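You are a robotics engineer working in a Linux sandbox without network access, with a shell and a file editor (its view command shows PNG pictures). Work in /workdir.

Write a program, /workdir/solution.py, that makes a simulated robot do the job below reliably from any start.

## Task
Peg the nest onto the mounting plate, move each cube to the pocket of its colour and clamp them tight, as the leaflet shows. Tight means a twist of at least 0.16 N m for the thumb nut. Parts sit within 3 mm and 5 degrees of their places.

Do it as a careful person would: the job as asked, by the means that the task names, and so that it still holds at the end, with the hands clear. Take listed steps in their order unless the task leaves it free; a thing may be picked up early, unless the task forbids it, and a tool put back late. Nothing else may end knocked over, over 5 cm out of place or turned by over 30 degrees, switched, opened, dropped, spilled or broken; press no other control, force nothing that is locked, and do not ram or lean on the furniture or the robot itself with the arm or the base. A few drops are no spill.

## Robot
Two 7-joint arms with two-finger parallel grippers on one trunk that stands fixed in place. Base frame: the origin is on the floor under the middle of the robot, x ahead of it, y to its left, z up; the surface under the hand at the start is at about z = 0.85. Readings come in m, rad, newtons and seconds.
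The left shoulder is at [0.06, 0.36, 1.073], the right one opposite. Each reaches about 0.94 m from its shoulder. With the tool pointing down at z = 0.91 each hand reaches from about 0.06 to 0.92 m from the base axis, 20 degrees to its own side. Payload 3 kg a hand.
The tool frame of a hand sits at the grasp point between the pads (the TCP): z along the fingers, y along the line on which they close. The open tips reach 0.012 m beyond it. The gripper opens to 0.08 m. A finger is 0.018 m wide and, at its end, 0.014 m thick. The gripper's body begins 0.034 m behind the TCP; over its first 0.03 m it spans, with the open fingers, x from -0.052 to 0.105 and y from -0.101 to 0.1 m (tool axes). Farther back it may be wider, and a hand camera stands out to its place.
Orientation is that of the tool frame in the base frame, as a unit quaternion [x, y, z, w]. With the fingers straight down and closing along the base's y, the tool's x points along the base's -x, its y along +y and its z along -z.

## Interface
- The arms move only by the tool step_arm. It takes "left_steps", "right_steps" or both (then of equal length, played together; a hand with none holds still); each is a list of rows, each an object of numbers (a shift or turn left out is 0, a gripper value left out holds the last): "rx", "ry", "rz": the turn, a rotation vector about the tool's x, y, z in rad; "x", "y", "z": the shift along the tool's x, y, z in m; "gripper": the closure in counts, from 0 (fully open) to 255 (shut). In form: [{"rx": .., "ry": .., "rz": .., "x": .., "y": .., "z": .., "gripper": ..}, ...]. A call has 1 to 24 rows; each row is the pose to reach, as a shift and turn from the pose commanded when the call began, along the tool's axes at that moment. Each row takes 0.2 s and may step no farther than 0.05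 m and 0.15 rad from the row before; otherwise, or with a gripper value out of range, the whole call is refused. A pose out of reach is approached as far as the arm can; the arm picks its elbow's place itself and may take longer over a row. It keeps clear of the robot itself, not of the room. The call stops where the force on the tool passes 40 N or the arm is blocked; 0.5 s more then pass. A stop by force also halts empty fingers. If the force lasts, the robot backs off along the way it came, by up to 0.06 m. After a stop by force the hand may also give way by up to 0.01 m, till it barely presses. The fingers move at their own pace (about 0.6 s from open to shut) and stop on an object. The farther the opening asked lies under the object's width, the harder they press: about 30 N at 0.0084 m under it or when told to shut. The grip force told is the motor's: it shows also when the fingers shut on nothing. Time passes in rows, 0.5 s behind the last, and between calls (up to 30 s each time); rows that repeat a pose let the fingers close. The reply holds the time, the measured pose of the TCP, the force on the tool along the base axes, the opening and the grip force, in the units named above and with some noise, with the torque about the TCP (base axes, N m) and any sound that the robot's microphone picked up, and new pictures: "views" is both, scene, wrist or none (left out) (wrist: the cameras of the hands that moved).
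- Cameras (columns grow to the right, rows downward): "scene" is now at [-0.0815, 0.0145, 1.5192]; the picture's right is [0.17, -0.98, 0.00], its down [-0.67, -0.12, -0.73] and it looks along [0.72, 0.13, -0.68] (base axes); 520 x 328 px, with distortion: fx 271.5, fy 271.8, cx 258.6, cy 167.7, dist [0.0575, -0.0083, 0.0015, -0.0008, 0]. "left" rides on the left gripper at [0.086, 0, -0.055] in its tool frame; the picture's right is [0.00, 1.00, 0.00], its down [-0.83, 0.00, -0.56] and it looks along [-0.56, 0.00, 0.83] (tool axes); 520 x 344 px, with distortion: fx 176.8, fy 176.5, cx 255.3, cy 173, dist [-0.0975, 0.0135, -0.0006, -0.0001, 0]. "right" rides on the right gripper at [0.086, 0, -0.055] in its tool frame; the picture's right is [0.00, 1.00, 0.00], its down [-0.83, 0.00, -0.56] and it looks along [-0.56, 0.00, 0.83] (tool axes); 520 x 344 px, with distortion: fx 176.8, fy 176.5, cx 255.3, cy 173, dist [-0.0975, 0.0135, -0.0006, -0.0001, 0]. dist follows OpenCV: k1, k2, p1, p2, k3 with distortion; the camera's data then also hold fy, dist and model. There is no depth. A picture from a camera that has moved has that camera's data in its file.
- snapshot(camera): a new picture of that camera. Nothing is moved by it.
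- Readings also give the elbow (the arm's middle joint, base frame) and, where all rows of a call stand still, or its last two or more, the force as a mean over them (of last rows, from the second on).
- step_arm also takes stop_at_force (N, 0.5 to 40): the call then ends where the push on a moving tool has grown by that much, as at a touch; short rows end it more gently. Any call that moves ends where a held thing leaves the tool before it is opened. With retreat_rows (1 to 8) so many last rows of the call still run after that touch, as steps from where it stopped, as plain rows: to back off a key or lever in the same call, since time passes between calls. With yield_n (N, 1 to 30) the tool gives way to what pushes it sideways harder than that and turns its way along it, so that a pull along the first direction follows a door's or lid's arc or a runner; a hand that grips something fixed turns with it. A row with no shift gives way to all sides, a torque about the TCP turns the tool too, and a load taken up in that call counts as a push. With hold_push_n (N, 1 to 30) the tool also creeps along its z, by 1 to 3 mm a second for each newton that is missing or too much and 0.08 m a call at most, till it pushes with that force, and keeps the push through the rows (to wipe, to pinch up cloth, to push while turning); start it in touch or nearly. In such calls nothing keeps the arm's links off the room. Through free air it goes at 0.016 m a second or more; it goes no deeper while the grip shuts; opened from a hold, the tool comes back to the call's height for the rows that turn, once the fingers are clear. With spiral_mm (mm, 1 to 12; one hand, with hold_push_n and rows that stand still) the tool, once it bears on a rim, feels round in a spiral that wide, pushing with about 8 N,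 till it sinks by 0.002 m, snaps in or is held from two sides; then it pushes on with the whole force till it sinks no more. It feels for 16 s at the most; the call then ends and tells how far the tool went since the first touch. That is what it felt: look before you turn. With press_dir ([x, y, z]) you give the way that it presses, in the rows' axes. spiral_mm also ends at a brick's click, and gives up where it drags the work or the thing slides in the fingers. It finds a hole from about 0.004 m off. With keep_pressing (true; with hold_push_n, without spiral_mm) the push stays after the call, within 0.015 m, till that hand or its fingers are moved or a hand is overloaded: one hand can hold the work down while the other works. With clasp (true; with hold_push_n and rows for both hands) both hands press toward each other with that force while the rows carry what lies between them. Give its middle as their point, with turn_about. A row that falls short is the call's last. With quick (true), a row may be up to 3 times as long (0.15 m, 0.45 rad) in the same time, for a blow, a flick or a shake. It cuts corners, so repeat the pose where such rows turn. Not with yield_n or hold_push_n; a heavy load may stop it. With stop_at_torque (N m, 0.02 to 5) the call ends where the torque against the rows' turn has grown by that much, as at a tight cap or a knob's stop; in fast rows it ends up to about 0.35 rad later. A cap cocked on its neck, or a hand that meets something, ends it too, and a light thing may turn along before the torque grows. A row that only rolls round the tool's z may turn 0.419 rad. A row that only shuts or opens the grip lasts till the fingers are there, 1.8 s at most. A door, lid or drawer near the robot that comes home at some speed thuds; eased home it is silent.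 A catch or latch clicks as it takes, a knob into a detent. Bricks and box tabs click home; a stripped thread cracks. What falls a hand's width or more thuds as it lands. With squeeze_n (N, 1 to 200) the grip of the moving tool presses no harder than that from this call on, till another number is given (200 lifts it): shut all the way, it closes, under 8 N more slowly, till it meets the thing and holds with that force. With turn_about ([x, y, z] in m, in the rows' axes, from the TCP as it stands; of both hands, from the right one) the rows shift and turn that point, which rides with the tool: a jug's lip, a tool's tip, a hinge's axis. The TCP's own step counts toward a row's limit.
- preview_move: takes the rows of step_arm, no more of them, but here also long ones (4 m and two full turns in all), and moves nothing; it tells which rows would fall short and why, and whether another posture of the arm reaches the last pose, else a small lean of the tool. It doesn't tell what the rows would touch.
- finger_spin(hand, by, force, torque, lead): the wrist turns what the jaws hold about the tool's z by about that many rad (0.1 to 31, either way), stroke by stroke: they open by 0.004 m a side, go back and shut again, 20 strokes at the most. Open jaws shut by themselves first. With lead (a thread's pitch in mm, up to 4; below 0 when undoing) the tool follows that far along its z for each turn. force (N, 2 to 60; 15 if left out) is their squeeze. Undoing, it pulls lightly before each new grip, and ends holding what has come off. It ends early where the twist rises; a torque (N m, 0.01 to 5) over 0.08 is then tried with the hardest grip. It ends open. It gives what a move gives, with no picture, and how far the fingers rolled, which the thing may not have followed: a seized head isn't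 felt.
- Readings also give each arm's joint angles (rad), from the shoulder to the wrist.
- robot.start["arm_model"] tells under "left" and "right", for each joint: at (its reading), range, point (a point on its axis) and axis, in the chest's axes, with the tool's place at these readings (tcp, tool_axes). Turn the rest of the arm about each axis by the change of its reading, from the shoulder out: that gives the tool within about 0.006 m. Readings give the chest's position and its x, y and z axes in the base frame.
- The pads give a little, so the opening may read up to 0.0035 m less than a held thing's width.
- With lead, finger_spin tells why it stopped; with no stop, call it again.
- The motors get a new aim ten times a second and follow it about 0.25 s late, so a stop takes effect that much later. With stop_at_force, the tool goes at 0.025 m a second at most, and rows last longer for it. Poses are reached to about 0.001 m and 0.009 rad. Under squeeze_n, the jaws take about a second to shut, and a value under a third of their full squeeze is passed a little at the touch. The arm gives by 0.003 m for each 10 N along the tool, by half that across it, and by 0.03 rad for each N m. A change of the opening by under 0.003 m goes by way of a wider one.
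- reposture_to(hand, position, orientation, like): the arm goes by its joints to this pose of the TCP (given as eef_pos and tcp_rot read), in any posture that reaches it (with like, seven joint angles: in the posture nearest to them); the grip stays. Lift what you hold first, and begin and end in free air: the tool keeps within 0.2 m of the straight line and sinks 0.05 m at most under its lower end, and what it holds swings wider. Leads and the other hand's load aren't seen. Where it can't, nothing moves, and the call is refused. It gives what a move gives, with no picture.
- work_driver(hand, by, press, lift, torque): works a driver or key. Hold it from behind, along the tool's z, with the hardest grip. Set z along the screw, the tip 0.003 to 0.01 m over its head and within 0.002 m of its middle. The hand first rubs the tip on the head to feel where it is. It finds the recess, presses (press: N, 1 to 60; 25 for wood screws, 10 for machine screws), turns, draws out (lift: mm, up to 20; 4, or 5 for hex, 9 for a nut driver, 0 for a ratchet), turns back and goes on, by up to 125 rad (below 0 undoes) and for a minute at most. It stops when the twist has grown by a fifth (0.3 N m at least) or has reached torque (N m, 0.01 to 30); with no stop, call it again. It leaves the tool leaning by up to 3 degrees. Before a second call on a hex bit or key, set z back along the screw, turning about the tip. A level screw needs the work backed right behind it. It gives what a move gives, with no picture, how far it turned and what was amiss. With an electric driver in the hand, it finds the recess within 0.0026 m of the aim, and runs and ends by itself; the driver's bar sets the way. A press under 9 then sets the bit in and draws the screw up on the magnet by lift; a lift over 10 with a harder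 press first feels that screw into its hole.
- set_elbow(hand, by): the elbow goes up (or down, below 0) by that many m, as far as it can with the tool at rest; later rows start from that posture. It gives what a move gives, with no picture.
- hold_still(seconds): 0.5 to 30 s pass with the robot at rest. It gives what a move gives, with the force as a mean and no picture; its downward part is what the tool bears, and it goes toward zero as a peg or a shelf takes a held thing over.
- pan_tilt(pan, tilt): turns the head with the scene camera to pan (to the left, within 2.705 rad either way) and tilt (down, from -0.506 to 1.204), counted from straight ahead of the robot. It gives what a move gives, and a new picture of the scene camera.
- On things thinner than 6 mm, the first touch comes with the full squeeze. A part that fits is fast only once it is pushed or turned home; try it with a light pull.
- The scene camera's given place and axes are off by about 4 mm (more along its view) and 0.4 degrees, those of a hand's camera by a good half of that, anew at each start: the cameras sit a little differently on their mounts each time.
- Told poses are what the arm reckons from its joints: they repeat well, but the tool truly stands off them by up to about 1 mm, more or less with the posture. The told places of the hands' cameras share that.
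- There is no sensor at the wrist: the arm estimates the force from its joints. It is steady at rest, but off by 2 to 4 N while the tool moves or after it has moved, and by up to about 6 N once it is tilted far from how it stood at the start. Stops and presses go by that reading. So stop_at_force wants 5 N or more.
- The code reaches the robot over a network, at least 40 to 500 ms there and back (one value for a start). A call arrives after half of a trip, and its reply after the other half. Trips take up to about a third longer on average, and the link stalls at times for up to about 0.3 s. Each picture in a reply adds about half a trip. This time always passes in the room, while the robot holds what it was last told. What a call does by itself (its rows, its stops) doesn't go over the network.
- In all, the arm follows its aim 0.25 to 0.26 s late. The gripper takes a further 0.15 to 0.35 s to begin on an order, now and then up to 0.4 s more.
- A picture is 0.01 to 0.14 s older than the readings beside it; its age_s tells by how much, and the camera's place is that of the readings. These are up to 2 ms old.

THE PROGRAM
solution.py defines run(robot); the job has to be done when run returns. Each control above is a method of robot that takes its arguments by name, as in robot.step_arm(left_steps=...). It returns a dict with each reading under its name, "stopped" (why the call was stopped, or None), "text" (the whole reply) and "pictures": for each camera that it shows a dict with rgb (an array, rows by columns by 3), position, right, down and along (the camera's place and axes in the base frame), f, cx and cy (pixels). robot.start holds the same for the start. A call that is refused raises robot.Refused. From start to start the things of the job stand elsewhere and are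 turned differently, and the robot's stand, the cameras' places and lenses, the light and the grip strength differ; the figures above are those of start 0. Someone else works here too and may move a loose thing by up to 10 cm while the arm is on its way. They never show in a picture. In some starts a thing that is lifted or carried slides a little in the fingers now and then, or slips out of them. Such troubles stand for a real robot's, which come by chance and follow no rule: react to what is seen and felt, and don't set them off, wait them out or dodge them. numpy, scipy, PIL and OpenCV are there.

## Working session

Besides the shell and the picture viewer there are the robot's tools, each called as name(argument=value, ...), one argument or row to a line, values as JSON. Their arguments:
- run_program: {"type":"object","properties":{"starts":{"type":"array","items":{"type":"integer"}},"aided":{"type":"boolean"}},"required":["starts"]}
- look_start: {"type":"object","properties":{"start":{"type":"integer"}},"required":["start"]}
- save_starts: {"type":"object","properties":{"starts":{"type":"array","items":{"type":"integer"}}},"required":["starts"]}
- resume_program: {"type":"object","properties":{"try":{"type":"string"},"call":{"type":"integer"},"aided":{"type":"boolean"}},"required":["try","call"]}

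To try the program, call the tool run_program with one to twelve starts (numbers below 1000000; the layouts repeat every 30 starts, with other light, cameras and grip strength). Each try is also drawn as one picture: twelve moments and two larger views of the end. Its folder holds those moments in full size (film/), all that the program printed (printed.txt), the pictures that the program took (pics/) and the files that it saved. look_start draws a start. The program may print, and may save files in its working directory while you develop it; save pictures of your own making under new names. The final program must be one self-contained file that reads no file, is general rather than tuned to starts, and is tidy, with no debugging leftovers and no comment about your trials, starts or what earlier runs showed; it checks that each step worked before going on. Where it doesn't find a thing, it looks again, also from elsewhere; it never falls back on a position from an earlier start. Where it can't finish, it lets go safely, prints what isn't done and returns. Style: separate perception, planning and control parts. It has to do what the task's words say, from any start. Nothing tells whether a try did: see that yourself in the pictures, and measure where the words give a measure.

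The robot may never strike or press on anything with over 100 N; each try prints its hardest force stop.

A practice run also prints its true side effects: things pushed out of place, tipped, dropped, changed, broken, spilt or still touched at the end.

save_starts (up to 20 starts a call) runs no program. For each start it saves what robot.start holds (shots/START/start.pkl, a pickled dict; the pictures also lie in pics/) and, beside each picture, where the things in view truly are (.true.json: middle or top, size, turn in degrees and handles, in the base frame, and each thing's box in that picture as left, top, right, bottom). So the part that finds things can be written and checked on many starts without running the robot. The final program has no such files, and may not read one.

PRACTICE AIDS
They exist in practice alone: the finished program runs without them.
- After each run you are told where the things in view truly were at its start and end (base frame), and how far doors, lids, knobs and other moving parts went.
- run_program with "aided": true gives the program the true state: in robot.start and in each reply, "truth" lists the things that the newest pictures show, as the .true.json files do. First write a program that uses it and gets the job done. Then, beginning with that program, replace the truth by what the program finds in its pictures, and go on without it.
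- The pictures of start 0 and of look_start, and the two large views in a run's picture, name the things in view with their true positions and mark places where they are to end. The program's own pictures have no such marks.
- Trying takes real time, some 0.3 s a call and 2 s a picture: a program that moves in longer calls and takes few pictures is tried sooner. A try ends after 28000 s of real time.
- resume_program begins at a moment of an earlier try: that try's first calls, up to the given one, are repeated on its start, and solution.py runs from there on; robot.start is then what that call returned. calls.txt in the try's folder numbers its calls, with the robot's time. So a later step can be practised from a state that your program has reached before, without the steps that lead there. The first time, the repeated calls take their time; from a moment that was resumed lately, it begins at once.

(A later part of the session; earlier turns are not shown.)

```bash
cd /workdir && cat dev/parts/30_view.py dev/parts/40_fit.py
```

```text
# --------------------------------------------------------------------------
# Perception: pictures
# --------------------------------------------------------------------------

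WORK_AREA = ((0.3, 1.12), (-0.75, 0.75))


class View:
    """One picture with its camera; `hand` holds the solids of the hand that hide a part of it."""

    def __init__(self, picture, correction, bias, hand):
        axes = np.column_stack([picture["right"], picture["down"], picture["along"]])
        self.told = frame(picture["position"] + bias, Rotation.from_matrix(axes).as_matrix())
        self.pose = corrected(self.told, correction)
        self.focal = np.array([picture["f"], picture.get("fy", picture["f"])])
        self.centre = np.array([picture["cx"], picture["cy"]])
        self.dist = np.array(picture.get("dist", np.zeros(5)), float)
        self.hand = list(hand)
        self.image = cv2.GaussianBlur(np.asarray(picture["rgb"], np.float32), (0, 0), 0.6) + 6
        self.size = np.array(self.image.shape[1::-1])
        self.image /= self._table_colour()

    @property
    def eye(self):
        return self.pose[:3, 3]

    def project(self, points, pose=None):
        """Pixels of points; those behind the camera or far outside its field land outside."""
        pose = self.pose if pose is None else pose
        local = (points - pose[:3, 3]) @ pose[:3, :3]
        x, y = np.moveaxis(local[..., :2] / np.maximum(local[..., 2:], 1e-6), -1, 0)
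        k1, k2, p1, p2, k3 = self.dist
        r2 = np.minimum(x * x + y * y, 9.0)
        radial = 1 + r2 * (k1 + r2 * (k2 + r2 * k3))
        bent = np.stack([x * radial + 2 * p1 * x * y + p2 * (r2 + 2 * x * x),
                         y * radial + p1 * (r2 + 2 * y * y) + 2 * p2 * x * y], -1)
        return np.where((r2 < 9.0)[..., None], bent * self.focal + self.centre, -99.0)

    def contains(self, pixels, margin=2):
        return np.all((pixels >= margin) & (pixels < self.size - 1 - margin), axis=-1)

    def sees(self, points):
        """Which points lie in the picture and are not behind the hand."""
        hidden = cast(self.eye, points - self.eye, self.hand)[0] < 1
        return self.contains(self.project(points)) & ~hidden

    def sample(self, pixels):
        grid = np.asarray(pixels, np.float32).reshape(-1, pixels.shape[-2], 2)
        colours = cv2.remap(self.image, grid, None, cv2.INTER_CUBIC, borderMode=cv2.BORDER_REPLICATE)
        return np.maximum(colours, 0.01).reshape(pixels.shape[:-1] + (3,))

    def _table_colour(self):
        """The colour of the grey table, by which brightness and colour cast are taken out."""
        points = plane_grid(WORK_AREA, 0.012, TABLE_Z).reshape(-1, 3)
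        points = points[self.sees(points)]
        colours = self.sample(self.project(points)) if len(points) > 50 else self.image[::4, ::4]
        logs = np.log(colours.reshape(-1, 3))
        logs = logs[np.ptp(logs, axis=1) <= max(0.35, np.percentile(np.ptp(logs, axis=1), 10))]
        level = logs.mean(1)
        lit = level >= np.percentile(level, 30)
        return np.exp(np.median(logs[lit] - level[lit, None], axis=0) + np.percentile(level, 60))


def corrected(camera, correction):
    return camera @ frame(correction[:3], turn(correction[3:]))


def plane_grid(area, step, z):
    xs, ys = (np.arange(low, high, step) for low, high in area)
    x, y = np.meshgrid(xs, ys)
    return np.stack([x, y, np.full_like(x, z)], -1)


def ramp(value, low, high):
    return np.clip((value - low) / (high - low), 0, 1)


def likeness(paint, rgb):
    """How well colours that are relative to the table's match a paint, from 0 to 1."""
    r, g, b = np.moveaxis(rgb, -1, 0)
    if paint == "white":
        return ramp(g, 0.4, 0.9) * ramp(np.abs(r - b) / g, 0.4, 0.25)
    if paint == "dark":
        return ramp(g, 0.9, 0.45)
    high, low = (b, r) if paint in ("blue", "tray") else (r, b)
    hue = (g - low) / np.maximum(high - low, 1e-3)
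    least, most = {"blue": (-0.1, 0.39), "tray": (0.3, 0.8), "red": (-0.2, 0.22),
                   "orange": (0.22, 0.56), "gold": (0.58, 1.1)}[paint]
    return (ramp(high / low, 1.25, 1.7) * ramp(hue, least - 0.05, least + 0.05)
            * ramp(hue, most + 0.05, most - 0.05))


def cast(eye, rays, solids):
    """Where rays from the eye first meet the solids: (multiple of the ray, index, face)."""
    depth = np.full(len(rays), np.inf)
    index = np.full(len(rays), -1)
    face = np.zeros(len(rays), int)
    for number, solid in enumerate(solids):
        start = (eye - solid.pose[:3, 3]) @ solid.pose[:3, :3]
        way = rays @ solid.pose[:3, :3]
        way = np.where(np.abs(way) < 1e-12, 1e-12, way)
        enter = (-np.sign(way) * solid.half - start) / way
        leave = (np.sign(way) * solid.half - start) / way
        if solid.round:
            square = np.sum(way[:, :2] ** 2, axis=1)
            middle = -way[:, :2] @ start[:2] / square
            inside = middle ** 2 - (start[:2] @ start[:2] - solid.half[0] ** 2) / square
            chord = np.sign(inside) * np.sqrt(np.abs(inside))
            enter[:, :2], leave[:, :2] = (middle - chord)[:, None], (middle + chord)[:, None]
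        first = enter.max(1)
        hit = (first < leave.min(1)) & (first > 0) & (first < depth)
        depth[hit], index[hit], face[hit] = first[hit], number, enter[hit].argmax(1)
    return depth, index, face


# --------------------------------------------------------------------------
# Perception: fitting a part's edges to pictures
# --------------------------------------------------------------------------

# How far a fit may stray from its guess: shifts along, then turns about, x, y and z.
ON_TABLE = (0.02, 0.02, 0.001, 0.004, 0.004, 0.5)
ANY_POSE = (0.02, 0.02, 0.006, 0.1, 0.1, 0.5)
NUT_POSE = (0.02, 0.02, 0.006, 0.2, 0.2, 0.01)
SEATED_POSE = (0.01, 0.01, 0.0005, 0.02, 0.02, 0.1)
IN_HAND = (0.003, 0.0007, 0.004, 0.01, 0.1, 0.015)
IN_PLACE = (0.001, 0.001, 0.0003, 0.002, 0.002, 0.015)
CONFIRMED, GOOD_FIT = 0.45, 0.7
PIXEL_NOISE = 0.5
EDGE_EVIDENCE = 20      # the errors along an edge are alike, so a view counts as this many points at most


@dataclass
class Match:
    """A part's fitted pose, with the shares of its edges and faces that the pictures bear out."""
    part: Part
    pose: np.ndarray
    support: float
    colour: float
    count: int

    @property
    def quality(self):
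        return self.support * self.colour if self.count >= 15 else 0.0


def edge_points(solids, spacing):
    """Points and tangents along the edges of the solids that are traced."""
    points, tangents = [], []
    for solid in (s for s in solids if s.traced):
        thin = solid.half[2] < 2 * SKIN
        lines = []
        if solid.round:
            angles = np.linspace(0, 2 * math.pi, max(12, int(12 * solid.half[0] / spacing)), False)
            ring = np.column_stack([np.cos(angles), np.sin(angles), np.zeros_like(angles)])
            lines = [((ring + UP * side) * solid.half, np.cross(UP, ring))
                     for side in ((1,) if thin else (-1, 1))]
        else:
            for axis, corner in itertools.product(range(2 if thin else 3), CORNERS):
                count = max(1, int(2 * solid.half[axis] / spacing))
                steps = np.linspace(-1, 1, count + 2)[1:-1]
                line = np.insert(np.tile(corner, (count, 1)).astype(float), axis, steps, 1)
                if not thin or corner[1] > 0:
                    lines.append((line * solid.half, np.tile(np.eye(3)[axis], (count, 1))))
        points += [transform(solid.pose, line) for line, _ in lines]
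        tangents += [along @ solid.pose[:3, :3].T for _, along in lines]
    return np.vstack(points), np.vstack(tangents)


def colour_step(paint_a, paint_b):
    """The way in which the colour changes from one paint to another; zeros if it is unknown."""
    a, b = PAINTS.get(paint_a), PAINTS.get(paint_b)
    step = np.subtract(b or (0, 0, 0), a or (0, 0, 0)).astype(float)
    if a is None or b is None:
        step -= step.mean()
    return unit(step) if np.linalg.norm(step) > 0.1 else np.zeros(3)


def visible_edges(view, solids, others):
    """The solids' edges that show in a view: points, normals in the picture, colour steps."""
    distance = np.linalg.norm(solids[0].pose[:3, 3] - view.eye)
    points, tangents = edge_points(solids, min(0.004, 2.5 * distance / view.focal[0]))
    scene = solids + list(others) + view.hand
    rays = points - view.eye
    length = np.linalg.norm(rays, axis=1, keepdims=True)
    across = unit(np.cross(rays, tangents)) * length / view.focal[0]
    pixels = view.project(points)
    keep = view.contains(pixels, 4) & (cast(view.eye, rays, scene)[0] > 1 - 0.0007 / length[:, 0])
    sides = [cast(view.eye, rays + across * side, scene) for side in (-1.2, 1.2)]
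    for depth, index, _ in sides + [cast(view.eye, rays + across * s, scene) for s in (-3, 3)]:
        keep &= (index < len(scene) - len(view.hand)) | (depth > 1.15)
    (_, index_a, face_a), (_, index_b, face_b) = sides
    paints = [solid.paint for solid in scene] + ["other"]
    keep &= (index_a != index_b) | (face_a != face_b)
    keep &= (index_a >= 0) | (index_b >= 0)
    pairs = [(paints[a], paints[b]) for a, b in zip(index_a[keep], index_b[keep])]
    known = {pair: colour_step(*pair) for pair in set(pairs)}
    steps = np.array([known[pair] for pair in pairs]).reshape(-1, 3)
    points, pixels = points[keep], pixels[keep]
    along = unit(view.project(points + 1e-4 * tangents[keep]) - pixels)
    normals = along[:, ::-1] * (1, -1)
    normals *= np.sign(np.sum(normals * (view.project(points + across[keep]) - pixels), 1))[:, None]
    return points, normals, steps


def find_edges(view, points, normals, steps, reach):
    """Look along the normals for the edges: where they lie, and how clear they are (0 to 1)."""
    offsets = np.arange(-reach - 1.5, reach + 1.6, 0.5)
    along = normals[:, ::-1] * (1, -1)
    line = view.project(points)[:, None] + offsets[None, :, None] * normals[:, None]
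    profile = np.mean([view.sample(line + s * along[:, None]) for s in (-0.8, 0, 0.8)], axis=0)
    change = profile[:, 2:] - profile[:, :-2]
    signed = np.einsum("nkc,nc->nk", change, steps)
    slope = np.where(steps.any(1)[:, None], signed, np.linalg.norm(change, axis=2))
    contrast = slope / (profile[:, 1:-1].mean(2) + 0.25)
    before, here, after = slope[:, :-2], slope[:, 1:-1], slope[:, 2:]
    clear = np.maximum(contrast[:, 1:-1], 0)
    peak = (here >= before) & (here > after)
    merit = peak * clear / (clear + 0.15) * np.exp(-0.5 * (offsets[2:-2] / reach) ** 2)
    best = (np.arange(len(points)), merit.argmax(1))
    bend = np.minimum(before[best] - 2 * here[best] + after[best], -1e-9)
    offset = offsets[2:-2][best[1]] + np.clip(0.25 * (before[best] - after[best]) / bend, -0.5, 0.5)
    pixels = view.project(points) + offset[:, None] * normals
    return pixels, peak[best] * ramp(clear[best], 0.015, 0.07)


def observe(view, part, pose, reach, others=()):
    """The part's edges as a view shows them: own points, normals, pixels and weights."""
    points, normals, steps = visible_edges(view, placed(part.solids, pose), others)
    if not len(points):
        return points, normals, normals, np.zeros(0)
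    pixels, weights = find_edges(view, points, normals, steps, reach)
    return transform(inverse(pose), points), normals, pixels, weights


def edge_errors(view, pose, seen, camera=None):
    points, normals, pixels, _ = seen
    return np.sum((view.project(transform(pose, points), camera) - pixels) * normals, axis=1)


def nudged(pose, change, axes):
    return frame(pose[:3, 3] + axes @ change[:3], turn(axes @ change[3:]) @ pose[:3, :3])


def fit(part, guess, views, freedom, reach=5.0, axes=np.eye(3), others=(), start=np.zeros(6), lit=True):
    """Fit the part's edges to the views, beginning at the guess changed by `start`.

    Colours count only for a part that is `lit`, that is, not in the shade of the hand.
    """
    change, prior = np.array(start, float), np.diag(1 / np.square(freedom))
    for span in (reach, reach * 0.7, max(reach * 0.45, 1.5), 1.5, 1.5):
        seen = [observe(view, part, nudged(guess, change, axes), span, others) for view in views]
        weights = np.concatenate([s[3] * EDGE_EVIDENCE / max(s[3].sum(), EDGE_EVIDENCE) for s in seen])

        def errors(trial):
            pose = nudged(guess, trial, axes)
            return np.concatenate([edge_errors(view, pose, s) for view, s in zip(views, seen)])

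        error = errors(change)
        slopes = np.column_stack([(errors(change + d) - error) / 1e-5 for d in np.eye(6) * 1e-5])
        step = np.zeros(6)
        for scale in np.geomspace(span * 0.7, max(span * 0.2, 0.4), 4):
            trust = weights / (1 + ((error + slopes @ step) / scale) ** 2) ** 2 / PIXEL_NOISE ** 2
            step = -np.linalg.solve(slopes.T @ (slopes * trust[:, None]) + prior,
                                    slopes.T @ (trust * error) + prior @ change)
        change += step
    pose = nudged(guess, change, axes)
    hits = np.concatenate([s[3] for s in seen]) * ramp(np.abs(errors(change)), 1.2, 0.6)
    colour = colour_share(part, pose, views, others) if lit else 1.0
    return Match(part, pose, hits.sum() / max(len(hits), 1), colour, len(hits))


def fit_from(starts, part, guess, views, freedom, good, **options):
    """Fit from one start after the other till the quality is good; else the best of these fits."""
    matches = []
    for start in starts:
        matches.append(fit(part, guess, views, freedom, start=start, **options))
        if matches[-1].quality >= good:
            break
    return max(matches, key=lambda match: match.quality)


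def starts_about(**changes):
    """Starts for a fit, the nearest first: all blends of the given changes of x, y, z, rx, ry and rz."""
    values = [(0.0,) + changes.get(name, ()) for name in ("x", "y", "z", "rx", "ry", "rz")]
    return sorted(itertools.product(*values), key=lambda s: math.hypot(*s[:3]) + 0.03 * math.hypot(*s[3:]))


HEADINGS = starts_about(rz=tuple(wrap(np.arange(1, 12) * math.pi / 6)))
SETTLINGS = starts_about(z=(-0.005, 0.005), rx=(-0.25, 0.25), ry=(-0.25, 0.25))
SLIDES = starts_about(x=(-0.005, 0.005), z=(0.005, 0.01, 0.015), ry=(-0.2, 0.2))


def fit_freely(parts, guess, views, **options):
    """The best fit among the stances of a part, which may also lie higher, lower or tilted."""
    matches = [fit_from(HEADINGS if part is NUT_ON_RIM else SETTLINGS, part, guess, views,
                        NUT_POSE if part in (NUT, UPTURNED_NUT) else ANY_POSE, GOOD_FIT, **options) for part in parts]
    return max(matches, key=lambda match: match.quality)


def colour_share(part, pose, views, others=()):
    """The share of the part's visible painted tops that show their paint, for the worst paint."""
    solids, shares = placed(part.solids, pose), {}
    spread = np.array([(x, y, 1) for x in np.linspace(-0.7, 0.7, 5) for y in np.linspace(-0.7, 0.7, 5)])
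    for view, (number, solid) in itertools.product(views, enumerate(solids)):
        if solid.traced and solid.paint in PAINTS and solid.half[:2].min() > 0.007:
            points = transform(solid.pose, spread * solid.half * ((0.8, 0.8, 1) if solid.round else 1))
            first = cast(view.eye, points - view.eye, solids + list(others) + view.hand)[1]
            pixels = view.project(points)
            pixels = pixels[(first == number) & view.contains(pixels)]
            if len(pixels):
                shares.setdefault(solid.paint, []).extend(likeness(solid.paint, view.sample(pixels)))
    return min((float(np.mean(s)) for s in shares.values() if len(s) >= 8), default=0.0)


def calibrate(views, poses):
    """The error of a hand camera's mount and the plate's pose, from views of the plate's holes."""
    seen = [observe(view, PLATE, pose, 1.5) for view, pose in zip(views, poses)]
    spread = np.array([0.003, 0.003, 0.005, 0.005, 0.005, 0.005])

    def plate(x):
        return upright(x[6], x[7], TABLE_Z + PLATE_HEIGHT, x[8])

    def errors(x):
        edges = [edge_errors(view, plate(x), s, corrected(view.told, x[:6])) * s[3] for view, s in zip(views, seen)]
        return np.concatenate(edges + [PIXEL_NOISE * x[:6] / spread])

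    start = np.concatenate([np.zeros(6), poses[0][:2, 3], [yaw_of(poses[0])]])
    x = least_squares(errors, start, x_scale=0.001, loss="soft_l1", f_scale=PIXEL_NOISE).x
    return x[:6], plate(x)
```

```bash
cd /workdir && cat dev/parts/50_find.py
```

```text
# --------------------------------------------------------------------------
# Perception: searching the table
# --------------------------------------------------------------------------

class TopView:
    """A view as seen from straight above on one level, turned so that its x lies along a yaw."""

    def __init__(self, layers, origin, step, yaw):
        rows, columns = layers["seen"].shape
        cos, sin = abs(math.cos(yaw)), abs(math.sin(yaw))
        self.size = (int(columns * cos + rows * sin) + 1, int(columns * sin + rows * cos) + 1)
        spin = turn(UP * yaw)[:2, :2]
        self.warp = np.column_stack([spin, np.array([columns, rows]) / 2 - spin @ self.size / 2])
        self.layers, self.origin, self.step, self.turned = layers, origin, step, {}

    def __getitem__(self, name):
        if name not in self.turned:
            if name in ("edge x", "edge y"):
                slope = cv2.Sobel(self["rgb"], -1, int(name == "edge x"), int(name == "edge y")) / 4
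                contrast = np.linalg.norm(slope, axis=2) / (self["rgb"].mean(2) + 0.25)
                self.turned[name] = contrast / (contrast + 0.12)
            else:
                if name not in self.layers:
                    self.layers[name] = likeness(name, self.layers["rgb"]) * self.layers["seen"]
                self.turned[name] = cv2.warpAffine(self.layers[name].astype(np.float32), self.warp, self.size,
                                                   flags=cv2.INTER_LINEAR | cv2.WARP_INVERSE_MAP)
        return self.turned[name]

    def mean(self, name, width, length=None, at=(0, 0)):
        """For each cell, a layer's mean over a rectangle that lies `at` from that cell."""
        cells = [2 * int(round(s / self.step / 2 - 0.5 + 1e-6)) + 1 for s in (width, length or width)]
        x, y = (int(round(s / self.step)) for s in at)
        return np.roll(cv2.blur(self[name], tuple(max(c, 1) for c in cells)), (-y, -x), (0, 1))

    def place(self, row, column):
        return self.origin + self.warp @ (column, row, 1) * self.step


def plate_score(top):
    hole = top.mean("light", 0.04) - top.mean("light", 0.014)
    small = [top.mean("light", 0.018, at=at) - top.mean("light", 0.005, at=at) for _, at in PLATE_HOLES[1:]]
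    lines = np.minimum(top.mean("edge x", 0.05, 0.12, (0.04, 0)), top.mean("edge x", 0.05, 0.12, (-0.04, 0)))
    return (np.minimum(hole, 0.8) + np.mean(np.clip(small, -0.1, 0.15), axis=0) * 5 - 2 * lines) * top.mean("seen", 0.1)


def nest_score(top):
    def patch(colour, i, j):
        at = (i * POCKET_OFFSET, j * POCKET_OFFSET)
        return 2 * top.mean(colour, 0.034, at=at) - 1.5 * top.mean(colour, 0.06, at=at)
    return sum(patch(*pocket) for pocket in POCKETS) / 4


def clamp_score(top):
    arms = (top.mean("orange", 0.112, 0.014) + top.mean("orange", 0.014, 0.112)) / 2
    return arms - top.mean("orange", 0.12)


def nut_score(top):
    return top.mean("gold", 0.024) - top.mean("gold", 0.06)


def tray_score(top):
    return 2 * top.mean("tray", 0.17, 0.34) - top.mean("tray", 0.21, 0.38)


def cube_score(colour):
    def score(top):
        half = CUBE_SIZE / 2
        sides = [top.mean("edge x", 0.005, 0.04, (s * half, 0)) for s in (-1, 1)]
        sides += [top.mean("edge y", 0.04, 0.005, (0, s * half)) for s in (-1, 1)]
        rough = top.mean("edge x", 0.036) + top.mean("edge y", 0.036)
        outline = np.mean(np.sqrt(np.maximum(sides, 0)), axis=0) ** 2
        return (outline - rough * 0.7 + 0.2) * top.mean(colour, 0.044) ** 2 * top.mean("seen", 0.06) ** 2
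    return score


@dataclass(frozen=True)
class Search:
    """How a part is looked for and when it counts as found."""
    score: object       # rates each cell of a TopView as the part's place
    rest: float         # the height of the part's origin when it lies on the table
    level: float        # the height over its origin at which the score looks
    yaws: np.ndarray
    freedom: tuple
    least_score: float
    least_quality: float


SEARCHES = {
    PLATE: Search(plate_score, TABLE_Z + PLATE_HEIGHT, 0, np.radians(np.arange(-12, 13, 3)),
                  (0.02, 0.02, 0.004, 0.01, 0.01, 0.5), 0.3, 0.65),
    NEST: Search(nest_score, TABLE_Z + 0.011, FLOOR_Z, np.radians(np.arange(0, 360, 10)), ANY_POSE, 0.3, 0.45),
    CLAMP: Search(clamp_score, TABLE_Z + 0.002, ARM_HEIGHT, np.radians(np.arange(0, 90, 6)),
                  (0.02, 0.02, 0.004, 0.03, 0.03, 0.5), 0.3, 0.45),
    **dict.fromkeys(NUTS, Search(nut_score, TABLE_Z, 0.012, np.zeros(1), (0.02, 0.02, 0.003, 0.2, 0.2, 0.01), 0.2, 0.3)),
    TRAY: Search(tray_score, TABLE_Z, 0.008, np.radians(np.arange(0, 180, 10)), ON_TABLE, 0.3, 0.22),
    **{part: Search(cube_score(colour), TABLE_Z, CUBE_SIZE, np.radians(np.arange(0, 90, 6)),
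                    (0.02, 0.02, 0.002, 0.004, 0.004, 0.5), 0.2, 0.72 if colour == "white" else 0.55)
       for colour, part in CUBES.items()},
}


def around(pose, radius):
    return tuple((middle - radius, middle + radius) for middle in pose[:2, 3])


def candidates(part, view, area, lift, screens, count=4):
    """The likeliest poses of a part in one view, if it lies flat, `lift` over the table."""
    search, step = SEARCHES[part], 0.002
    points = plane_grid(area, step, search.rest + search.level + lift)
    coarse = points[::3, ::3]
    seen = view.sees(coarse.reshape(-1, 3)).reshape(coarse.shape[:2])
    seen &= np.linalg.norm(coarse - view.eye, axis=2) < 2.8 * (view.eye[2] - TABLE_Z)
    seen &= cast(view.eye, coarse.reshape(-1, 3) - view.eye, screens)[0].reshape(seen.shape) > 1
    if not seen.any():
        return []
    rows, columns = (slice(3 * i.min(), 3 * i.max() + 3) for i in np.nonzero(seen))
    points = points[rows, columns]
    seen = np.kron(seen, np.ones((3, 3)))[rows, columns][:points.shape[0], :points.shape[1]]
    rgb = view.sample(view.project(points))
    layers = {"rgb": rgb, "light": np.log(rgb[..., 1]), "seen": seen}
    found = []
    for yaw in search.yaws:
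        top = TopView(layers, points[0, 0, :2], step, yaw)
        score = search.score(top).astype(np.float32) * (top["seen"] > 0.5)
        peaks = (score >= cv2.dilate(score, np.ones((15, 15)))) & (score > search.least_score)
        found += [(score[r, c], upright(*top.place(r, c), search.rest + lift, yaw))
                  for r, c in zip(*np.nonzero(peaks))]
    best = []
    for _, pose in sorted(found, key=lambda item: -item[0]):
        if len(best) < count and all(flat_distance(pose, other) > 0.012 for other in best):
            best.append(pose)
    return best


def find(part, view, area=WORK_AREA, lift=0.0, others=(), askew=False):
    """The places in an area where a view shows the part, which lies flat unless it may be `askew`."""
    search, matches = SEARCHES[part], []
    for guess in candidates(part, view, area, lift, others):
        reach = np.clip(0.006 * view.focal[0] / np.linalg.norm(guess[:3, 3] - view.eye), 3, 8)
        match = fit(part, guess, [view], search.freedom, reach, others=others)
        if askew and match.quality < search.least_quality and match.colour > 0.6:
            match = fit_freely(stances(part), guess, [view], reach=reach, others=others)
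        matches += [match] if match.quality >= search.least_quality else []
    return matches
```

```bash
cd /workdir && cat dev/parts/60_plan.py dev/parts/70_control.py
```

```text
# --------------------------------------------------------------------------
# Planning
# --------------------------------------------------------------------------

TOOL_DOWN = frame(rotation=np.diag([-1.0, 1.0, -1.0]))
VIEW_CENTRE = 0.072             # how far beyond the TCP a hand camera's axis meets the tool's
MEETING = (0.54, 0.0, 1.14)     # where a part is passed from hand to hand
HAND_CAMERA = np.array([0.086, 0.0, -0.055])
WRIST_BACK, WRIST_ASIDE, WRIST_REACH, ROLL_RANGE = 0.207, 0.088, 0.714, math.radians(153)
TRAVEL_ROOM, GRASP_ROOM, POST_HEIGHT, MOST_FITTING_LEAN = 0.018, 0.0015, 1.15, 0.2
LOW_THINGS = box(3.0, 3.0, (TABLE_Z - 0.1, TABLE_Z + 0.04))     # where a thing may have been moved to unseen


def backed_off(tool, distance):
    return tool @ frame((0, 0, -distance))


def straight(start, goal, step, swing=0.0):
    """Poses along a straight line, which swing about the vertical and lean by the rest of the turn."""
    lean = turn_vector(turn(-UP * swing) @ goal[:3, :3] @ start[:3, :3].T)
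    shift = goal[:3, 3] - start[:3, 3]
    count = math.ceil(max(np.linalg.norm(shift) / step, (abs(swing) + np.linalg.norm(lean)) / 0.14, 1))
    return [frame(start[:3, 3] + shift * t, turn(UP * swing * t) @ turn(lean * t) @ start[:3, :3])
            for t in np.arange(1, count + 1) / count]


def clearance(solids, obstacles):
    """The least gap between two sets of solids along their separating axes; below 0 they overlap."""
    if not obstacles:
        return np.inf
    a, b = (np.array([s.pose for s in group]) for group in (solids, obstacles))
    half_a, half_b = (np.array([s.half for s in group]) for group in (solids, obstacles))
    axes_a, axes_b = np.broadcast_arrays(a[:, None, :3, :3].swapaxes(2, 3), b[None, :, :3, :3].swapaxes(2, 3))
    crossed = np.cross(axes_a[:, :, :, None], axes_b[:, :, None]).reshape(len(a), len(b), 9, 3)
    axes = unit(np.concatenate([axes_a, axes_b, crossed], axis=2))
    apart = np.abs(axes @ (b[None, :, :3, 3] - a[:, None, :3, 3])[..., None])
    for own, half, group, shape in ((axes_a, half_a, solids, (-1, 1, 1, 1)), (axes_b, half_b, obstacles, (-1, 1, 1))):
        spans = np.abs(axes @ own.swapaxes(2, 3)) * half.reshape(shape[:-1] + (3,))
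        flat = np.where(np.reshape([s.round for s in group], shape),
                        np.hypot(spans[..., :1], spans[..., 1:2]), spans[..., :1] + spans[..., 1:2])
        apart -= flat + spans[..., 2:]
    return float(np.where(np.linalg.norm(axes, axis=3) > 0.5, apart[..., 0], -1).max(2).min())


@dataclass(frozen=True)
class Arm:
    """What an arm reaches and the room that it takes."""
    side: str
    sign: int

    @property
    def shoulder(self):
        return np.array([0.06, 0.36 * self.sign, 1.073])

    def post(self, x, aside):
        """The tool pointing down, high over the table on this arm's own side."""
        return upright(x, aside * self.sign, POST_HEIGHT) @ TOOL_DOWN

    def meeting(self, giving):
        """The poses by which this hand comes to face the other, crosswise to it: upright, tipped, and there."""
        ready = self.post(MEETING[0], 0.24) @ upright(yaw=0 if giving else self.sign * -QUARTER)
        there = frame(MEETING, turn((-self.sign * QUARTER, 0, 0)) @ ready[:3, :3])
        return ready, backed_off(there, 0.1), there

    def _wrist(self, tool):
        """The way from the shoulder to the wrist, and from there out to the tool's axis."""
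        axis = tool[:3, 2]
        offset = tool[:3, 3] - WRIST_BACK * axis - self.shoulder
        outward = unit(offset - axis * (offset @ axis))
        return offset - WRIST_ASIDE * outward, outward

    def slack(self, tool):
        return WRIST_REACH - np.linalg.norm(self._wrist(tool)[0])

    def azimuth(self, pose):
        x, y, _ = pose[:3, 3] - self.shoulder
        return math.atan2(y, x)

    def roll(self, tool):
        """The last joint's angle from the middle of its range."""
        outward = self._wrist(tool)[1]
        return wrap(math.atan2(-outward @ tool[:3, 1], -outward @ tool[:3, 0]) + self.sign * QUARTER / 2)

    def reaches(self, *tools):
        return all(self.slack(tool) > 0 and abs(self.roll(tool)) < ROLL_RANGE for tool in tools)

    def drawn_in(self, tool):
        """The pose, moved level toward the shoulder by as much as it is out of reach."""
        return shifted(tool, 1.1 * min(self.slack(tool), 0) * unit(self._wrist(tool)[0] * (1, 1, 0)))

    def solids(self, tool, gap):
        """The fingers, the hand and the forearm; in line with the tool, the forearm may roll any way."""
        offset = self._wrist(tool)[0]
        slope = frame(rotation=turn((0, -math.asin(offset[2] / np.linalg.norm(offset)), 0)))
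        wrist = upright(*(self.shoulder + offset), math.atan2(offset[1], offset[0])) @ slope
        rolled = [ROLLED_FOREARM] if tool[:3, 2] @ unit(offset) > 0.6 else []
        return placed(finger_solids(gap) + HAND_BODY + rolled, tool) + [FOREARM.moved(wrist)]

    def path(self, start, goal, step=0.04):
        """Poses along a straight line, turning the way round that the last joint allows."""
        swing = self.roll(goal) + self.azimuth(goal) - self.roll(start) - self.azimuth(start)
        return straight(start, goal, step, swing)


ARMS = (Arm("left", 1), Arm("right", -1))


def route(arm, start, goal, gap, load, things, walls):
    """Poses up, back, across, out and down, no higher and no farther back than the hand and its load need.

    The load's solids are given in the tool's frame.  Things are passed over, walls are passed in front of.
    """
    def clear(tools, obstacles, room):
        return all(clearance(arm.solids(tool, gap) + placed(load, tool), obstacles) > room for tool in tools)

    def leg(a, b, step):
        return [] if np.array_equal(a, b) else [arm.drawn_in(tool) for tool in arm.path(a, b, step)]

    narrowest = min(0.005, *(clearance(arm.solids(end, gap) + placed(load, end), walls) for end in (start, goal)))
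    heights = np.arange(min(start[2, 3], goal[2, 3]), 1.3, 0.012)
    for height, retreat in sorted(itertools.product(heights, (0, 0.04, 0.08, 0.14)), key=sum):
        front = max(start[0, 3], goal[0, 3]) - retreat
        tops = [raised(end, max(height - end[2, 3], 0)) for end in (start, goal)]
        a, b = (shifted(top, (min(front - top[0, 3], 0), 0, 0)) for top in tops)
        if clear(tops, things + [LOW_THINGS], TRAVEL_ROOM) and clear(map(arm.drawn_in, (a, b)), walls, TRAVEL_ROOM):
            up, back, across = leg(start, tops[0], 0.025), leg(tops[0], a, 0.02), leg(a, b, 0.03)
            out, down = leg(b, tops[1], 0.02), leg(tops[1], goal, 0.025)
            if (clear(across, walls, TRAVEL_ROOM) and clear(up + back + out + down, walls, narrowest - 0.002)
                    and clear(back + across + out, things + [LOW_THINGS], TRAVEL_ROOM)):
                return up + back + across + out + down
    return None


def viewpoint(arm, target, yaw, distance, obstacles, pitch=0.0):
    """A free pose from which the hand camera sees a point, leaning back as far as the reach needs."""
    sight = unit(np.array([0, 0, VIEW_CENTRE]) - HAND_CAMERA)
    spot = frame(target)
    heading = upright(yaw=arm.azimuth(spot))
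    for lean, farther in itertools.product(np.arange(0, 1.0, 0.1), (0, 0.03, 0.06, 0.1)):
        tool = (spot @ heading @ frame(rotation=turn((0, -lean, 0)) @ turn(UP * yaw)) @ TOOL_DOWN
                @ frame(rotation=turn((0, pitch, 0))) @ frame(-HAND_CAMERA - sight * (distance + farther)))
        if arm.reaches(tool) and clearance(arm.solids(tool, FULL_GAP), obstacles) > TRAVEL_ROOM:
            return tool
    return None


def lookouts(arms, spot, distance, obstacles):
    """Arms and poses from which to see a spot from several sides, the easiest first."""
    found = [(arm, viewpoint(arm, spot[:3, 3], yaw, distance, obstacles + [TABLE]))
             for arm in arms for yaw in np.arange(-2.4, 2.5, 0.8)]
    return sorted(((arm, tool) for arm, tool in found if tool is not None),
                  key=lambda item: strain(*item) + 2 * tilt_of(item[1] @ TOOL_DOWN))


@dataclass(frozen=True)
class Stretch:
    """How a grasp departs from the plain one, to get at a part that is far off or hemmed in."""
    lean: float = 0.0       # of the tool about the line on which the pads close
    inset: float = 0.0      # of the TCP from the part's axis, toward the hand
    skew: float = 0.0       # of the pads from square; in shutting they turn the part
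    level: bool = False     # whether a tilted part is taken as if it lay flat


@dataclass(frozen=True)
class Grip:
    """How a part is taken: the TCP on its axis, the pads on faces that lie `width` apart."""
    width: float
    heights: tuple      # of the TCP over the part's origin, the best first
    yaws: np.ndarray
    openings: tuple     # the widest first
    most_inset: float = 0.0
    most_skew: float = 0.0
    topple: float = 0.0     # the lean with which the part is set down, so that it falls over

    def stretches(self, tilted):
        """The stretches that this grip bears, the mildest first."""
        blends = itertools.product((0, 0.25, 0.4, 0.52, 0.64, 0.75, 0.87, 1.0), (0, 0.5, 1), (0, -0.5, 0.5, -1, 1))
        ranked = sorted(blends, key=lambda blend: blend[0] + 0.6 * blend[1] ** 2 + 0.8 * blend[2] ** 2)
        return dict.fromkeys(Stretch(lean, inset * self.most_inset * (lean > 0), skew * self.most_skew, level)
                             for lean, inset, skew in ranked for level in (False, tilted))


GRIPS = {
    NEST: Grip(POST_WIDTH, (0.065,), QUARTER * (np.arange(4) + 0.5), (0.05, 0.03)),
    CLAMP: Grip(HUB_WIDTH, (0.0225, 0.025), QUARTER * np.arange(4), (0.06, 0.044)),
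    NUT: Grip(NUT_WIDTH, (0.016, 0.019, 0.0215), QUARTER * np.arange(16) / 4, (0.056, 0.044, 0.036)),
    UPTURNED_NUT: Grip(NUT_WIDTH, (0.0142, 0.0165), QUARTER * np.arange(16) / 4, (0.056, 0.044, 0.036)),
    NUT_ON_RIM: Grip(NUT_WIDTH, (0.017, 0.02), np.array([0, math.pi]), (0.056, 0.044), topple=0.7),
    **{part: Grip(CUBE_SIZE, (0.046,), QUARTER * np.arange(4), (FULL_GAP, 0.068, 0.058), 0.021, 0.4)
       for part in CUBES.values()},
}


@dataclass(frozen=True)
class Grasp:
    arm: Arm
    hold: np.ndarray    # the tool in the frame of the part as it lies
    held: np.ndarray    # the part in the tool's frame once the fingers are shut
    opening: float
    cost: float


def grasps(arm, part, pose, obstacles, stretch=Stretch()):
    """The ways in which an arm can take a part."""
    grip, below = GRIPS[part], [TABLE] + placed(part.hull, pose)
    waist = upright(z=grip.heights[0] - TIP_REACH / 2)
    squared = (levelled(pose @ waist) @ inverse(waist) if stretch.level else pose) @ upright(yaw=stretch.skew)
    for yaw, side in itertools.product(grip.yaws, (-1, 1) if stretch.lean else (0,)):
        options, leaning = [], frame((-side * stretch.inset, 0, 0), turn((0, side * stretch.lean, 0)))
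        for (rank, height), opening in itertools.product(enumerate(grip.heights), grip.openings):
            tool = squared @ upright(z=height, yaw=yaw) @ TOOL_DOWN @ leaning
            stations = [tool, backed_off(tool, 0.025), backed_off(tool, VIEW_CENTRE), raised(tool, 0.03)]
            if arm.reaches(*stations) and clearance(arm.solids(tool, opening), below) > GRASP_ROOM:
                room = min(clearance(arm.solids(station, opening), obstacles) for station in stations)
                if room > GRASP_ROOM:
                    cost = 0.01 / min(room, (opening - grip.width) / 2, 0.015) + 0.5 * rank + strain(arm, tool)
                    held = frame(rotation=turn((0, grip.topple, 0))) @ inverse(tool) @ squared
                    options.append(Grasp(arm, inverse(pose) @ tool, held, opening, cost))
        if options:
            yield min(options, key=lambda grasp: grasp.cost)


def strain(arm, tool):
    """How unwelcome a pose is: the last joint far from its middle, the arm stretched or across the body."""
    across = ramp(-arm.sign * arm.azimuth(tool), 0.5, 1.0)
    return float(0.15 * arm.roll(tool) ** 2 + ramp(arm.slack(tool), 0.05, 0) + across)


def alike(part, pose):
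    """The poses in which a part is as good as in this one."""
    return [pose @ upright(yaw=yaw) for yaw in np.arange(0, 2 * math.pi - 1e-6, part.period)]


def landings(arm, part, hold, goals, height, obstacles, least_room=0.0):
    """The goals at which an arm can set a held part down from a height, each with its cost."""
    gap = GRIPS[part].width + 0.006
    for goal in goals:
        tool = goal @ hold
        if arm.reaches(tool, raised(tool, height)):
            room = min(clearance(arm.solids(raised(tool, up), gap), obstacles) for up in (0, 0.02, height))
            if room > least_room:
                yield strain(arm, tool) + 0.004 / (np.clip(room, 0, 0.01) + 0.004), goal


def best_landing(arm, part, hold, goals, height, obstacles):
    """The best goal for a part that is in the fingers already and may just brush by; None if there is none."""
    options = landings(arm, part, hold, goals, height, obstacles, -0.002)
    return min(options, key=lambda landing: landing[0], default=(None, None))[1]


def resting_place(arm, part, pose, hold, spots, obstacles):
    """The first of some spots on which an arm can set a part down, as a pose of the part."""
    for spot in spots:
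        yaw = yaw_of(pose) + arm.azimuth(spot) - arm.azimuth(pose)
        goals = [spot @ upright(yaw=yaw + extra) for extra in (0, 0.4, -0.4)]
        for _, goal in landings(arm, part, hold, goals, 0.04, obstacles):
            if arm.slack(goal @ hold) > 0.02:
                return goal
    return None


def plan_fitting(arms, part, pose, seat, height, obstacles):
    """The best grasp with which a part goes straight to its seat; None if there is none."""
    options = [replace(grasp, cost=grasp.cost + cost)
               for arm in arms for grasp in grasps(arm, part, pose, obstacles)
               for cost, _ in landings(arm, part, grasp.hold, alike(part, seat), height, obstacles)]
    return min(options, key=lambda grasp: grasp.cost, default=None)


def plan_relay(arms, part, pose, spots, obstacles):
    """The mildest grasp with which a part goes to one of some spots; None if there is none."""
    for rank, stretch in enumerate(GRIPS[part].stretches(tilt_of(pose) > 0.05)):
        options = [grasp for arm in arms for grasp in grasps(arm, part, pose, obstacles, stretch)]
        for grasp in sorted(options, key=lambda grasp: grasp.cost):
            if resting_place(grasp.arm, part, pose, inverse(grasp.held), spots, obstacles) is not None:
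                return replace(grasp, cost=grasp.cost + 10 + 0.2 * rank)
    return None


def free_spots(part, pose, plate, seat, obstacles):
    """Roomy places on the table from which an arm gets a part to its seat, the nearest first."""
    x, y, _ = plate[:3, 3]
    grid = plane_grid(((x - 0.24, x + 0.16), (y - 0.42, y + 0.5)), 0.03, SEARCHES[part].rest)
    arms = [arm for arm in ARMS if arm.slack(raised(seat, 0.12) @ TOOL_DOWN) > 0.005]
    radius = max(np.linalg.norm(solid.half[:2]) for solid in part.hull)
    room = [cylinder(2 * radius + 0.07, (-0.01, 0.1), "other")]
    spots = [upright(*point) for point in grid.reshape(-1, 3)]
    spots = [spot for spot in spots if any(arm.slack(raised(spot, 0.1) @ TOOL_DOWN) > 0.05 for arm in arms)
             and flat_distance(spot, pose) > 0.05 and clearance(placed(room, spot), obstacles) > 0]
    return sorted(spots, key=lambda spot: flat_distance(spot, pose))


# --------------------------------------------------------------------------
# Control
# --------------------------------------------------------------------------

MAX_ROWS, SETTLE_ROWS = 24, 3
SHUT = 255
TOUCH_N = 8.0


def closure(gap):
    return int(np.clip(round(SHUT * (1 - gap / FULL_GAP)), 0, SHUT))


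def rows_to(start, poses):
    """Rows that take the tool from one pose through others."""
    steps = (inverse(start) @ pose for pose in poses)
    return [dict(zip(("x", "y", "z", "rx", "ry", "rz"), map(float, (*step[:3, 3], *turn_vector(step[:3, :3])))))
            for step in steps]


class Hand:
    """One arm with its gripper and camera."""

    def __init__(self, robot, arm):
        self.robot, self.arm, self.side = robot, arm, arm.side
        self.reply = robot.start
        self.correction = np.zeros(6)   # of the camera's mount
        self.bias = np.zeros(3)         # makes the places that the two arms reckon agree
        self.aim = self.pose            # the pose last commanded, from which rows count

    @property
    def pose(self):
        rotation = Rotation.from_quat(self.reply[self.side + "_tcp_rot"]).as_matrix()
        return frame(self.reply[self.side + "_eef_pos"] + self.bias, rotation)

    @property
    def gap(self):
        return self.reply[self.side + "_finger_gap"]

    @property
    def twist(self):
        return self.reply[self.side + "_torque"][2]

    def adjust(self, correction, shift):
        self.correction, self.bias, self.aim = correction, self.bias + shift, shifted(self.aim, shift)

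    def holds(self, width):
        return self.gap > width - 0.004

    def look(self):
        picture = self.robot.snapshot(camera=self.side)["pictures"][self.side]
        return View(picture, self.correction, self.bias, placed(finger_solids(self.gap) + HAND_BODY[:1], self.pose))

    def follow(self, poses, settle=0, gripper=None, **options):
        """Go through the poses; False if the call was stopped or the last pose was missed."""
        poses = list(poses) or [self.aim]
        poses += poses[-1:] * settle
        while poses:
            count = len(poses) if len(poses) <= MAX_ROWS else min(MAX_ROWS, len(poses) - settle - 1)
            rows = rows_to(self.aim, poses[:count])
            if gripper is not None:
                rows[0]["gripper"] = gripper
            self.reply = self.robot.step_arm(**{self.side + "_steps": rows}, **options)
            self.aim, poses = poses[count - 1], poses[count:]
            if self.reply["stopped"] or np.linalg.norm((self.aim - self.pose)[:3, 3]) > 0.008:
                self.aim = self.pose
                return False
        return True

    def glide(self, poses, gripper=None):
        """Go through free air and come to rest; there the measured pose tells what is commanded."""
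        arrived = self.follow(poses, SETTLE_ROWS, gripper)
        error = inverse(self.aim) @ self.pose
        if np.linalg.norm(error[:3, 3]) > 0.0007 or np.linalg.norm(turn_vector(error[:3, :3])) > 0.004:
            self.aim = self.pose
        return arrived

    def glide_to(self, goal, step=0.02):
        return self.glide(self.arm.path(self.aim, goal, step))

    def tip_to(self, goal, step=0.03):
        """Glide with the least turn, for poses in which the tool does not point down."""
        return self.glide(straight(self.aim, goal, step))

    def feel(self, goal, step=0.005, settle=0):
        """Move slowly and stop at a touch."""
        return self.follow(self.arm.path(self.aim, goal, step), settle, stop_at_force=TOUCH_N)

    def open(self, gap):
        self.follow([], settle=2, gripper=closure(gap))

    def shut(self):
        self.follow([], gripper=SHUT)

    def wait(self):
        self.follow([], settle=SETTLE_ROWS)

    def feel_for_hole(self):
        """Push down and feel round in a spiral till the held part sinks."""
        down = (-self.pose[2, :3]).tolist()
        self.reply = self.robot.step_arm(**{self.side + "_steps": [{"z": 0.0}] * 5},
                                         hold_push_n=10, spiral_mm=5, press_dir=down)
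        self.aim = self.pose

    def spin(self):
        """Screw on what lies between the fingers; True once it has stopped the fingers."""
        self.reply = self.robot.finger_spin(hand=self.side, by=31, force=25, torque=0.25, lead=THREAD_PITCH_MM)
        self.aim = self.pose
        return bool(self.reply["stopped"])

    def _roll(self, step):
        self.follow([self.aim @ upright(yaw=step)])
        return self.twist

    def wring(self):
        """Turn a knurled nut on with the hardest grip; the twist at which the pads slip, or 0 if it follows them.

        Pads that slip round the nut are forced apart by each corner of its rim, and there they twist hardest.
        """
        idle = np.mean([self._roll(0.03) for _ in range(6)])
        self.shut()
        twists, gaps = [], []
        for count in range(36):
            twists.append(self._roll(0.06) - idle)
            gaps.append(self.gap)
            if count > 18 and gaps[-1] - min(gaps[-4:]) > 0.00055:
                return float(np.mean(sorted(twists)[-4:]))
        return 0.0
```

```bash
cd /workdir && cat dev/parts/75_scene.py
```

```text
# --------------------------------------------------------------------------
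# What is known about the table
# --------------------------------------------------------------------------

# The levels over the table on which a dropped thing may lie, and the room that work on the fixture takes.
FIXTURE_LIFTS = PLATE_HEIGHT + np.array([0, POCKET_Z, RIM_Z, CLAMP_Z, CLAMP_Z + HUB_HEIGHT, STUD_Z - STUD_LEAD_IN])
FIXTURE_ROOM = [box(0.165, 0.165, (0, 0.2))]


@dataclass(eq=False)
class Thing:
    part: Part
    pose: np.ndarray = None     # where it is, or else where it was last
    known: bool = False
    seated: bool = False
    not_at: list = field(default_factory=list)  # places where a near look did not bear it out

    def put(self, pose, stance=None):
        self.part, self.pose, self.known = stance or self.part, pose, True

    def lose(self):
        self.known = False
        self.not_at.append(self.pose)


@dataclass(eq=False)
class Seat:
    """Where a part goes."""
    part: Part
    base: Thing
    place: np.ndarray   # in the base's frame
    depth: float        # how far the part goes down between other parts
    thing: Thing = None

    @property
    def pose(self):
        return levelled(self.base.pose) @ self.place

    @property
    def hover(self):
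        """The height from which the part is lined up."""
        return self.depth + 0.04

    def wants(self, thing):
        return thing.part in stances(self.part)

    def takes(self, thing):
        """Whether a thing sits here as it should."""
        if thing.part is not self.part or not thing.known:
            return False
        error = inverse(self.pose) @ thing.pose
        on_thread = thing.part is NUT
        lowest = HUB_HEIGHT - self.place[2, 3] if on_thread else 0.0
        return (np.linalg.norm(error[:2, 3]) < 0.003 and lowest - 0.004 < error[2, 3] < 0.004
                and tilt_of(error) < (0.14 if on_thread else 0.07)
                and (on_thread or abs(wrap(yaw_of(error), self.part.period)) < 0.08))


class Scene:
    """The places of all things, kept up to date from views."""

    def __init__(self):
        self.plate, self.tray, self.nest, self.clamp, self.nut = map(Thing, (PLATE, TRAY, NEST, CLAMP, NUT))
        self.cubes = [Thing(CUBES[colour]) for colour, _, _ in POCKETS]
        self.parts = [self.nest, *self.cubes, self.clamp, self.nut]
        self.things = [self.plate, self.tray] + self.parts
        self.seats = [Seat(NEST, self.plate, upright(), PEG_LENGTH)]
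        self.seats += [Seat(CUBES[colour], self.nest, upright(i * POCKET_OFFSET, j * POCKET_OFFSET, POCKET_Z),
                            RIM_Z - POCKET_Z) for colour, i, j in POCKETS]
        self.seats += [Seat(CLAMP, self.nest, upright(z=CLAMP_Z, yaw=QUARTER / 2), STUD_Z - CLAMP_Z),
                       Seat(NUT, self.clamp, upright(z=STUD_Z - STUD_LEAD_IN - CLAMP_Z), STUD_LEAD_IN)]

    @property
    def loose(self):
        return [thing for thing in self.parts if not thing.seated]

    def _known(self, left_out):
        return [thing for thing in self.things if thing.known and thing not in left_out]

    @property
    def backdrop(self):
        return placed(BACKDROP, self.plate.pose) if self.plate.known else []

    def hulls(self, *left_out):
        return [solid for thing in self._known(left_out) for solid in placed(thing.part.hull, thing.pose)]

    def obstacles(self, *left_out):
        return self.backdrop + self.hulls(*left_out)

    def screens(self, thing):
        """What may hide a thing from a camera."""
        return self.obstacles(thing, self.plate, self.tray, self.nest)

    def strays(self):
        """Loose things that lie on the fixture, the highest first."""
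        room = placed(FIXTURE_ROOM, self.plate.pose)
        things = [t for t in self.loose if t.known and clearance(placed(t.part.hull, t.pose), room) < 0]
        return sorted(things, key=lambda thing: -thing.pose[2, 3])

    def search(self, thing, view, area=WORK_AREA):
        """Look for a thing that lies flat in an area of the table."""
        return self._adopt(thing, find(thing.part, view, area, others=self.screens(thing)))

    def search_widely(self, thing, view):
        """Look for a thing that may have dropped, on the table and on the fixture."""
        levels = [(WORK_AREA, 0.0)] + [(around(self.plate.pose, 0.16), lift) for lift in FIXTURE_LIFTS]
        return self._adopt(thing, [match for area, lift in levels
                                   for match in find(thing.part, view, area, lift, self.screens(thing), True)])

    def _adopt(self, thing, matches):
        """Take the best match for the thing; places that others of its kind take do not count."""
        taken = [other.pose for other in self._known([thing]) if other.part is thing.part]
        matches = [match for match in matches
                   if all(np.linalg.norm((match.pose - pose)[:3, 3]) > 0.035 for pose in taken)
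                   and all(flat_distance(match.pose, pose) > 0.012 for pose in thing.not_at)]
        if matches:
            best = max(matches, key=lambda match: match.quality)
            thing.put(best.pose, best.part)
        return bool(matches)

    def confirm(self, thing, view):
        """Whether a view shows a thing about where it was; its pose is refined."""
        match = fit(thing.part, thing.pose, [view], SEARCHES[thing.part].freedom, 6.0, others=self.screens(thing))
        if match.quality >= CONFIRMED:
            thing.put(match.pose)
        return match.quality >= CONFIRMED

    def measure(self, thing, views):
        """Take a thing's stance, height and tilt as well, from near views; the last of them must still show it."""
        screens = self.screens(thing)
        match = fit_freely([thing.part] if thing.seated else stances(thing.part), thing.pose, views, others=screens)
        last = fit(match.part, match.pose, views[-1:], IN_PLACE, 2.0, others=screens)
        if min(match.quality, last.quality) < CONFIRMED:
            return False
        flat = tilt_of(match.pose) < (0.12 if match.part in NUTS else 0.03)
        thing.put(levelled(match.pose) if flat else match.pose, match.part)
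        return True

    def follow_up(self, view):
        """Keep track of loose things near a camera, which someone may have moved."""
        for thing in self.loose:
            if (thing.known and np.linalg.norm(thing.pose[:3, 3] - view.eye) < 0.35
                    and view.sees(thing.pose[None, :3, 3]).all() and not self.confirm(thing, view)):
                self.search(thing, view, around(thing.pose, 0.18))

    def line_up(self, base, view, screens):
        """Refine the pose of what a part is about to go onto, by as much as a view shows of it."""
        if base is not self.plate:
            match = fit(base.part, base.pose, [view], IN_PLACE, 4.0, others=self.screens(base) + screens)
            if match.quality >= CONFIRMED:
                base.put(match.pose)

    def fill(self, seat):
        """Whether a seat has its part; such a part is placed better by the seat than by a picture."""
        for thing in self.loose:
            if seat.thing is None and seat.takes(thing):
                seat.thing, thing.seated = thing, True
                if thing.part is not NUT:
                    thing.put(seat.pose)
        return seat.thing is not None
```

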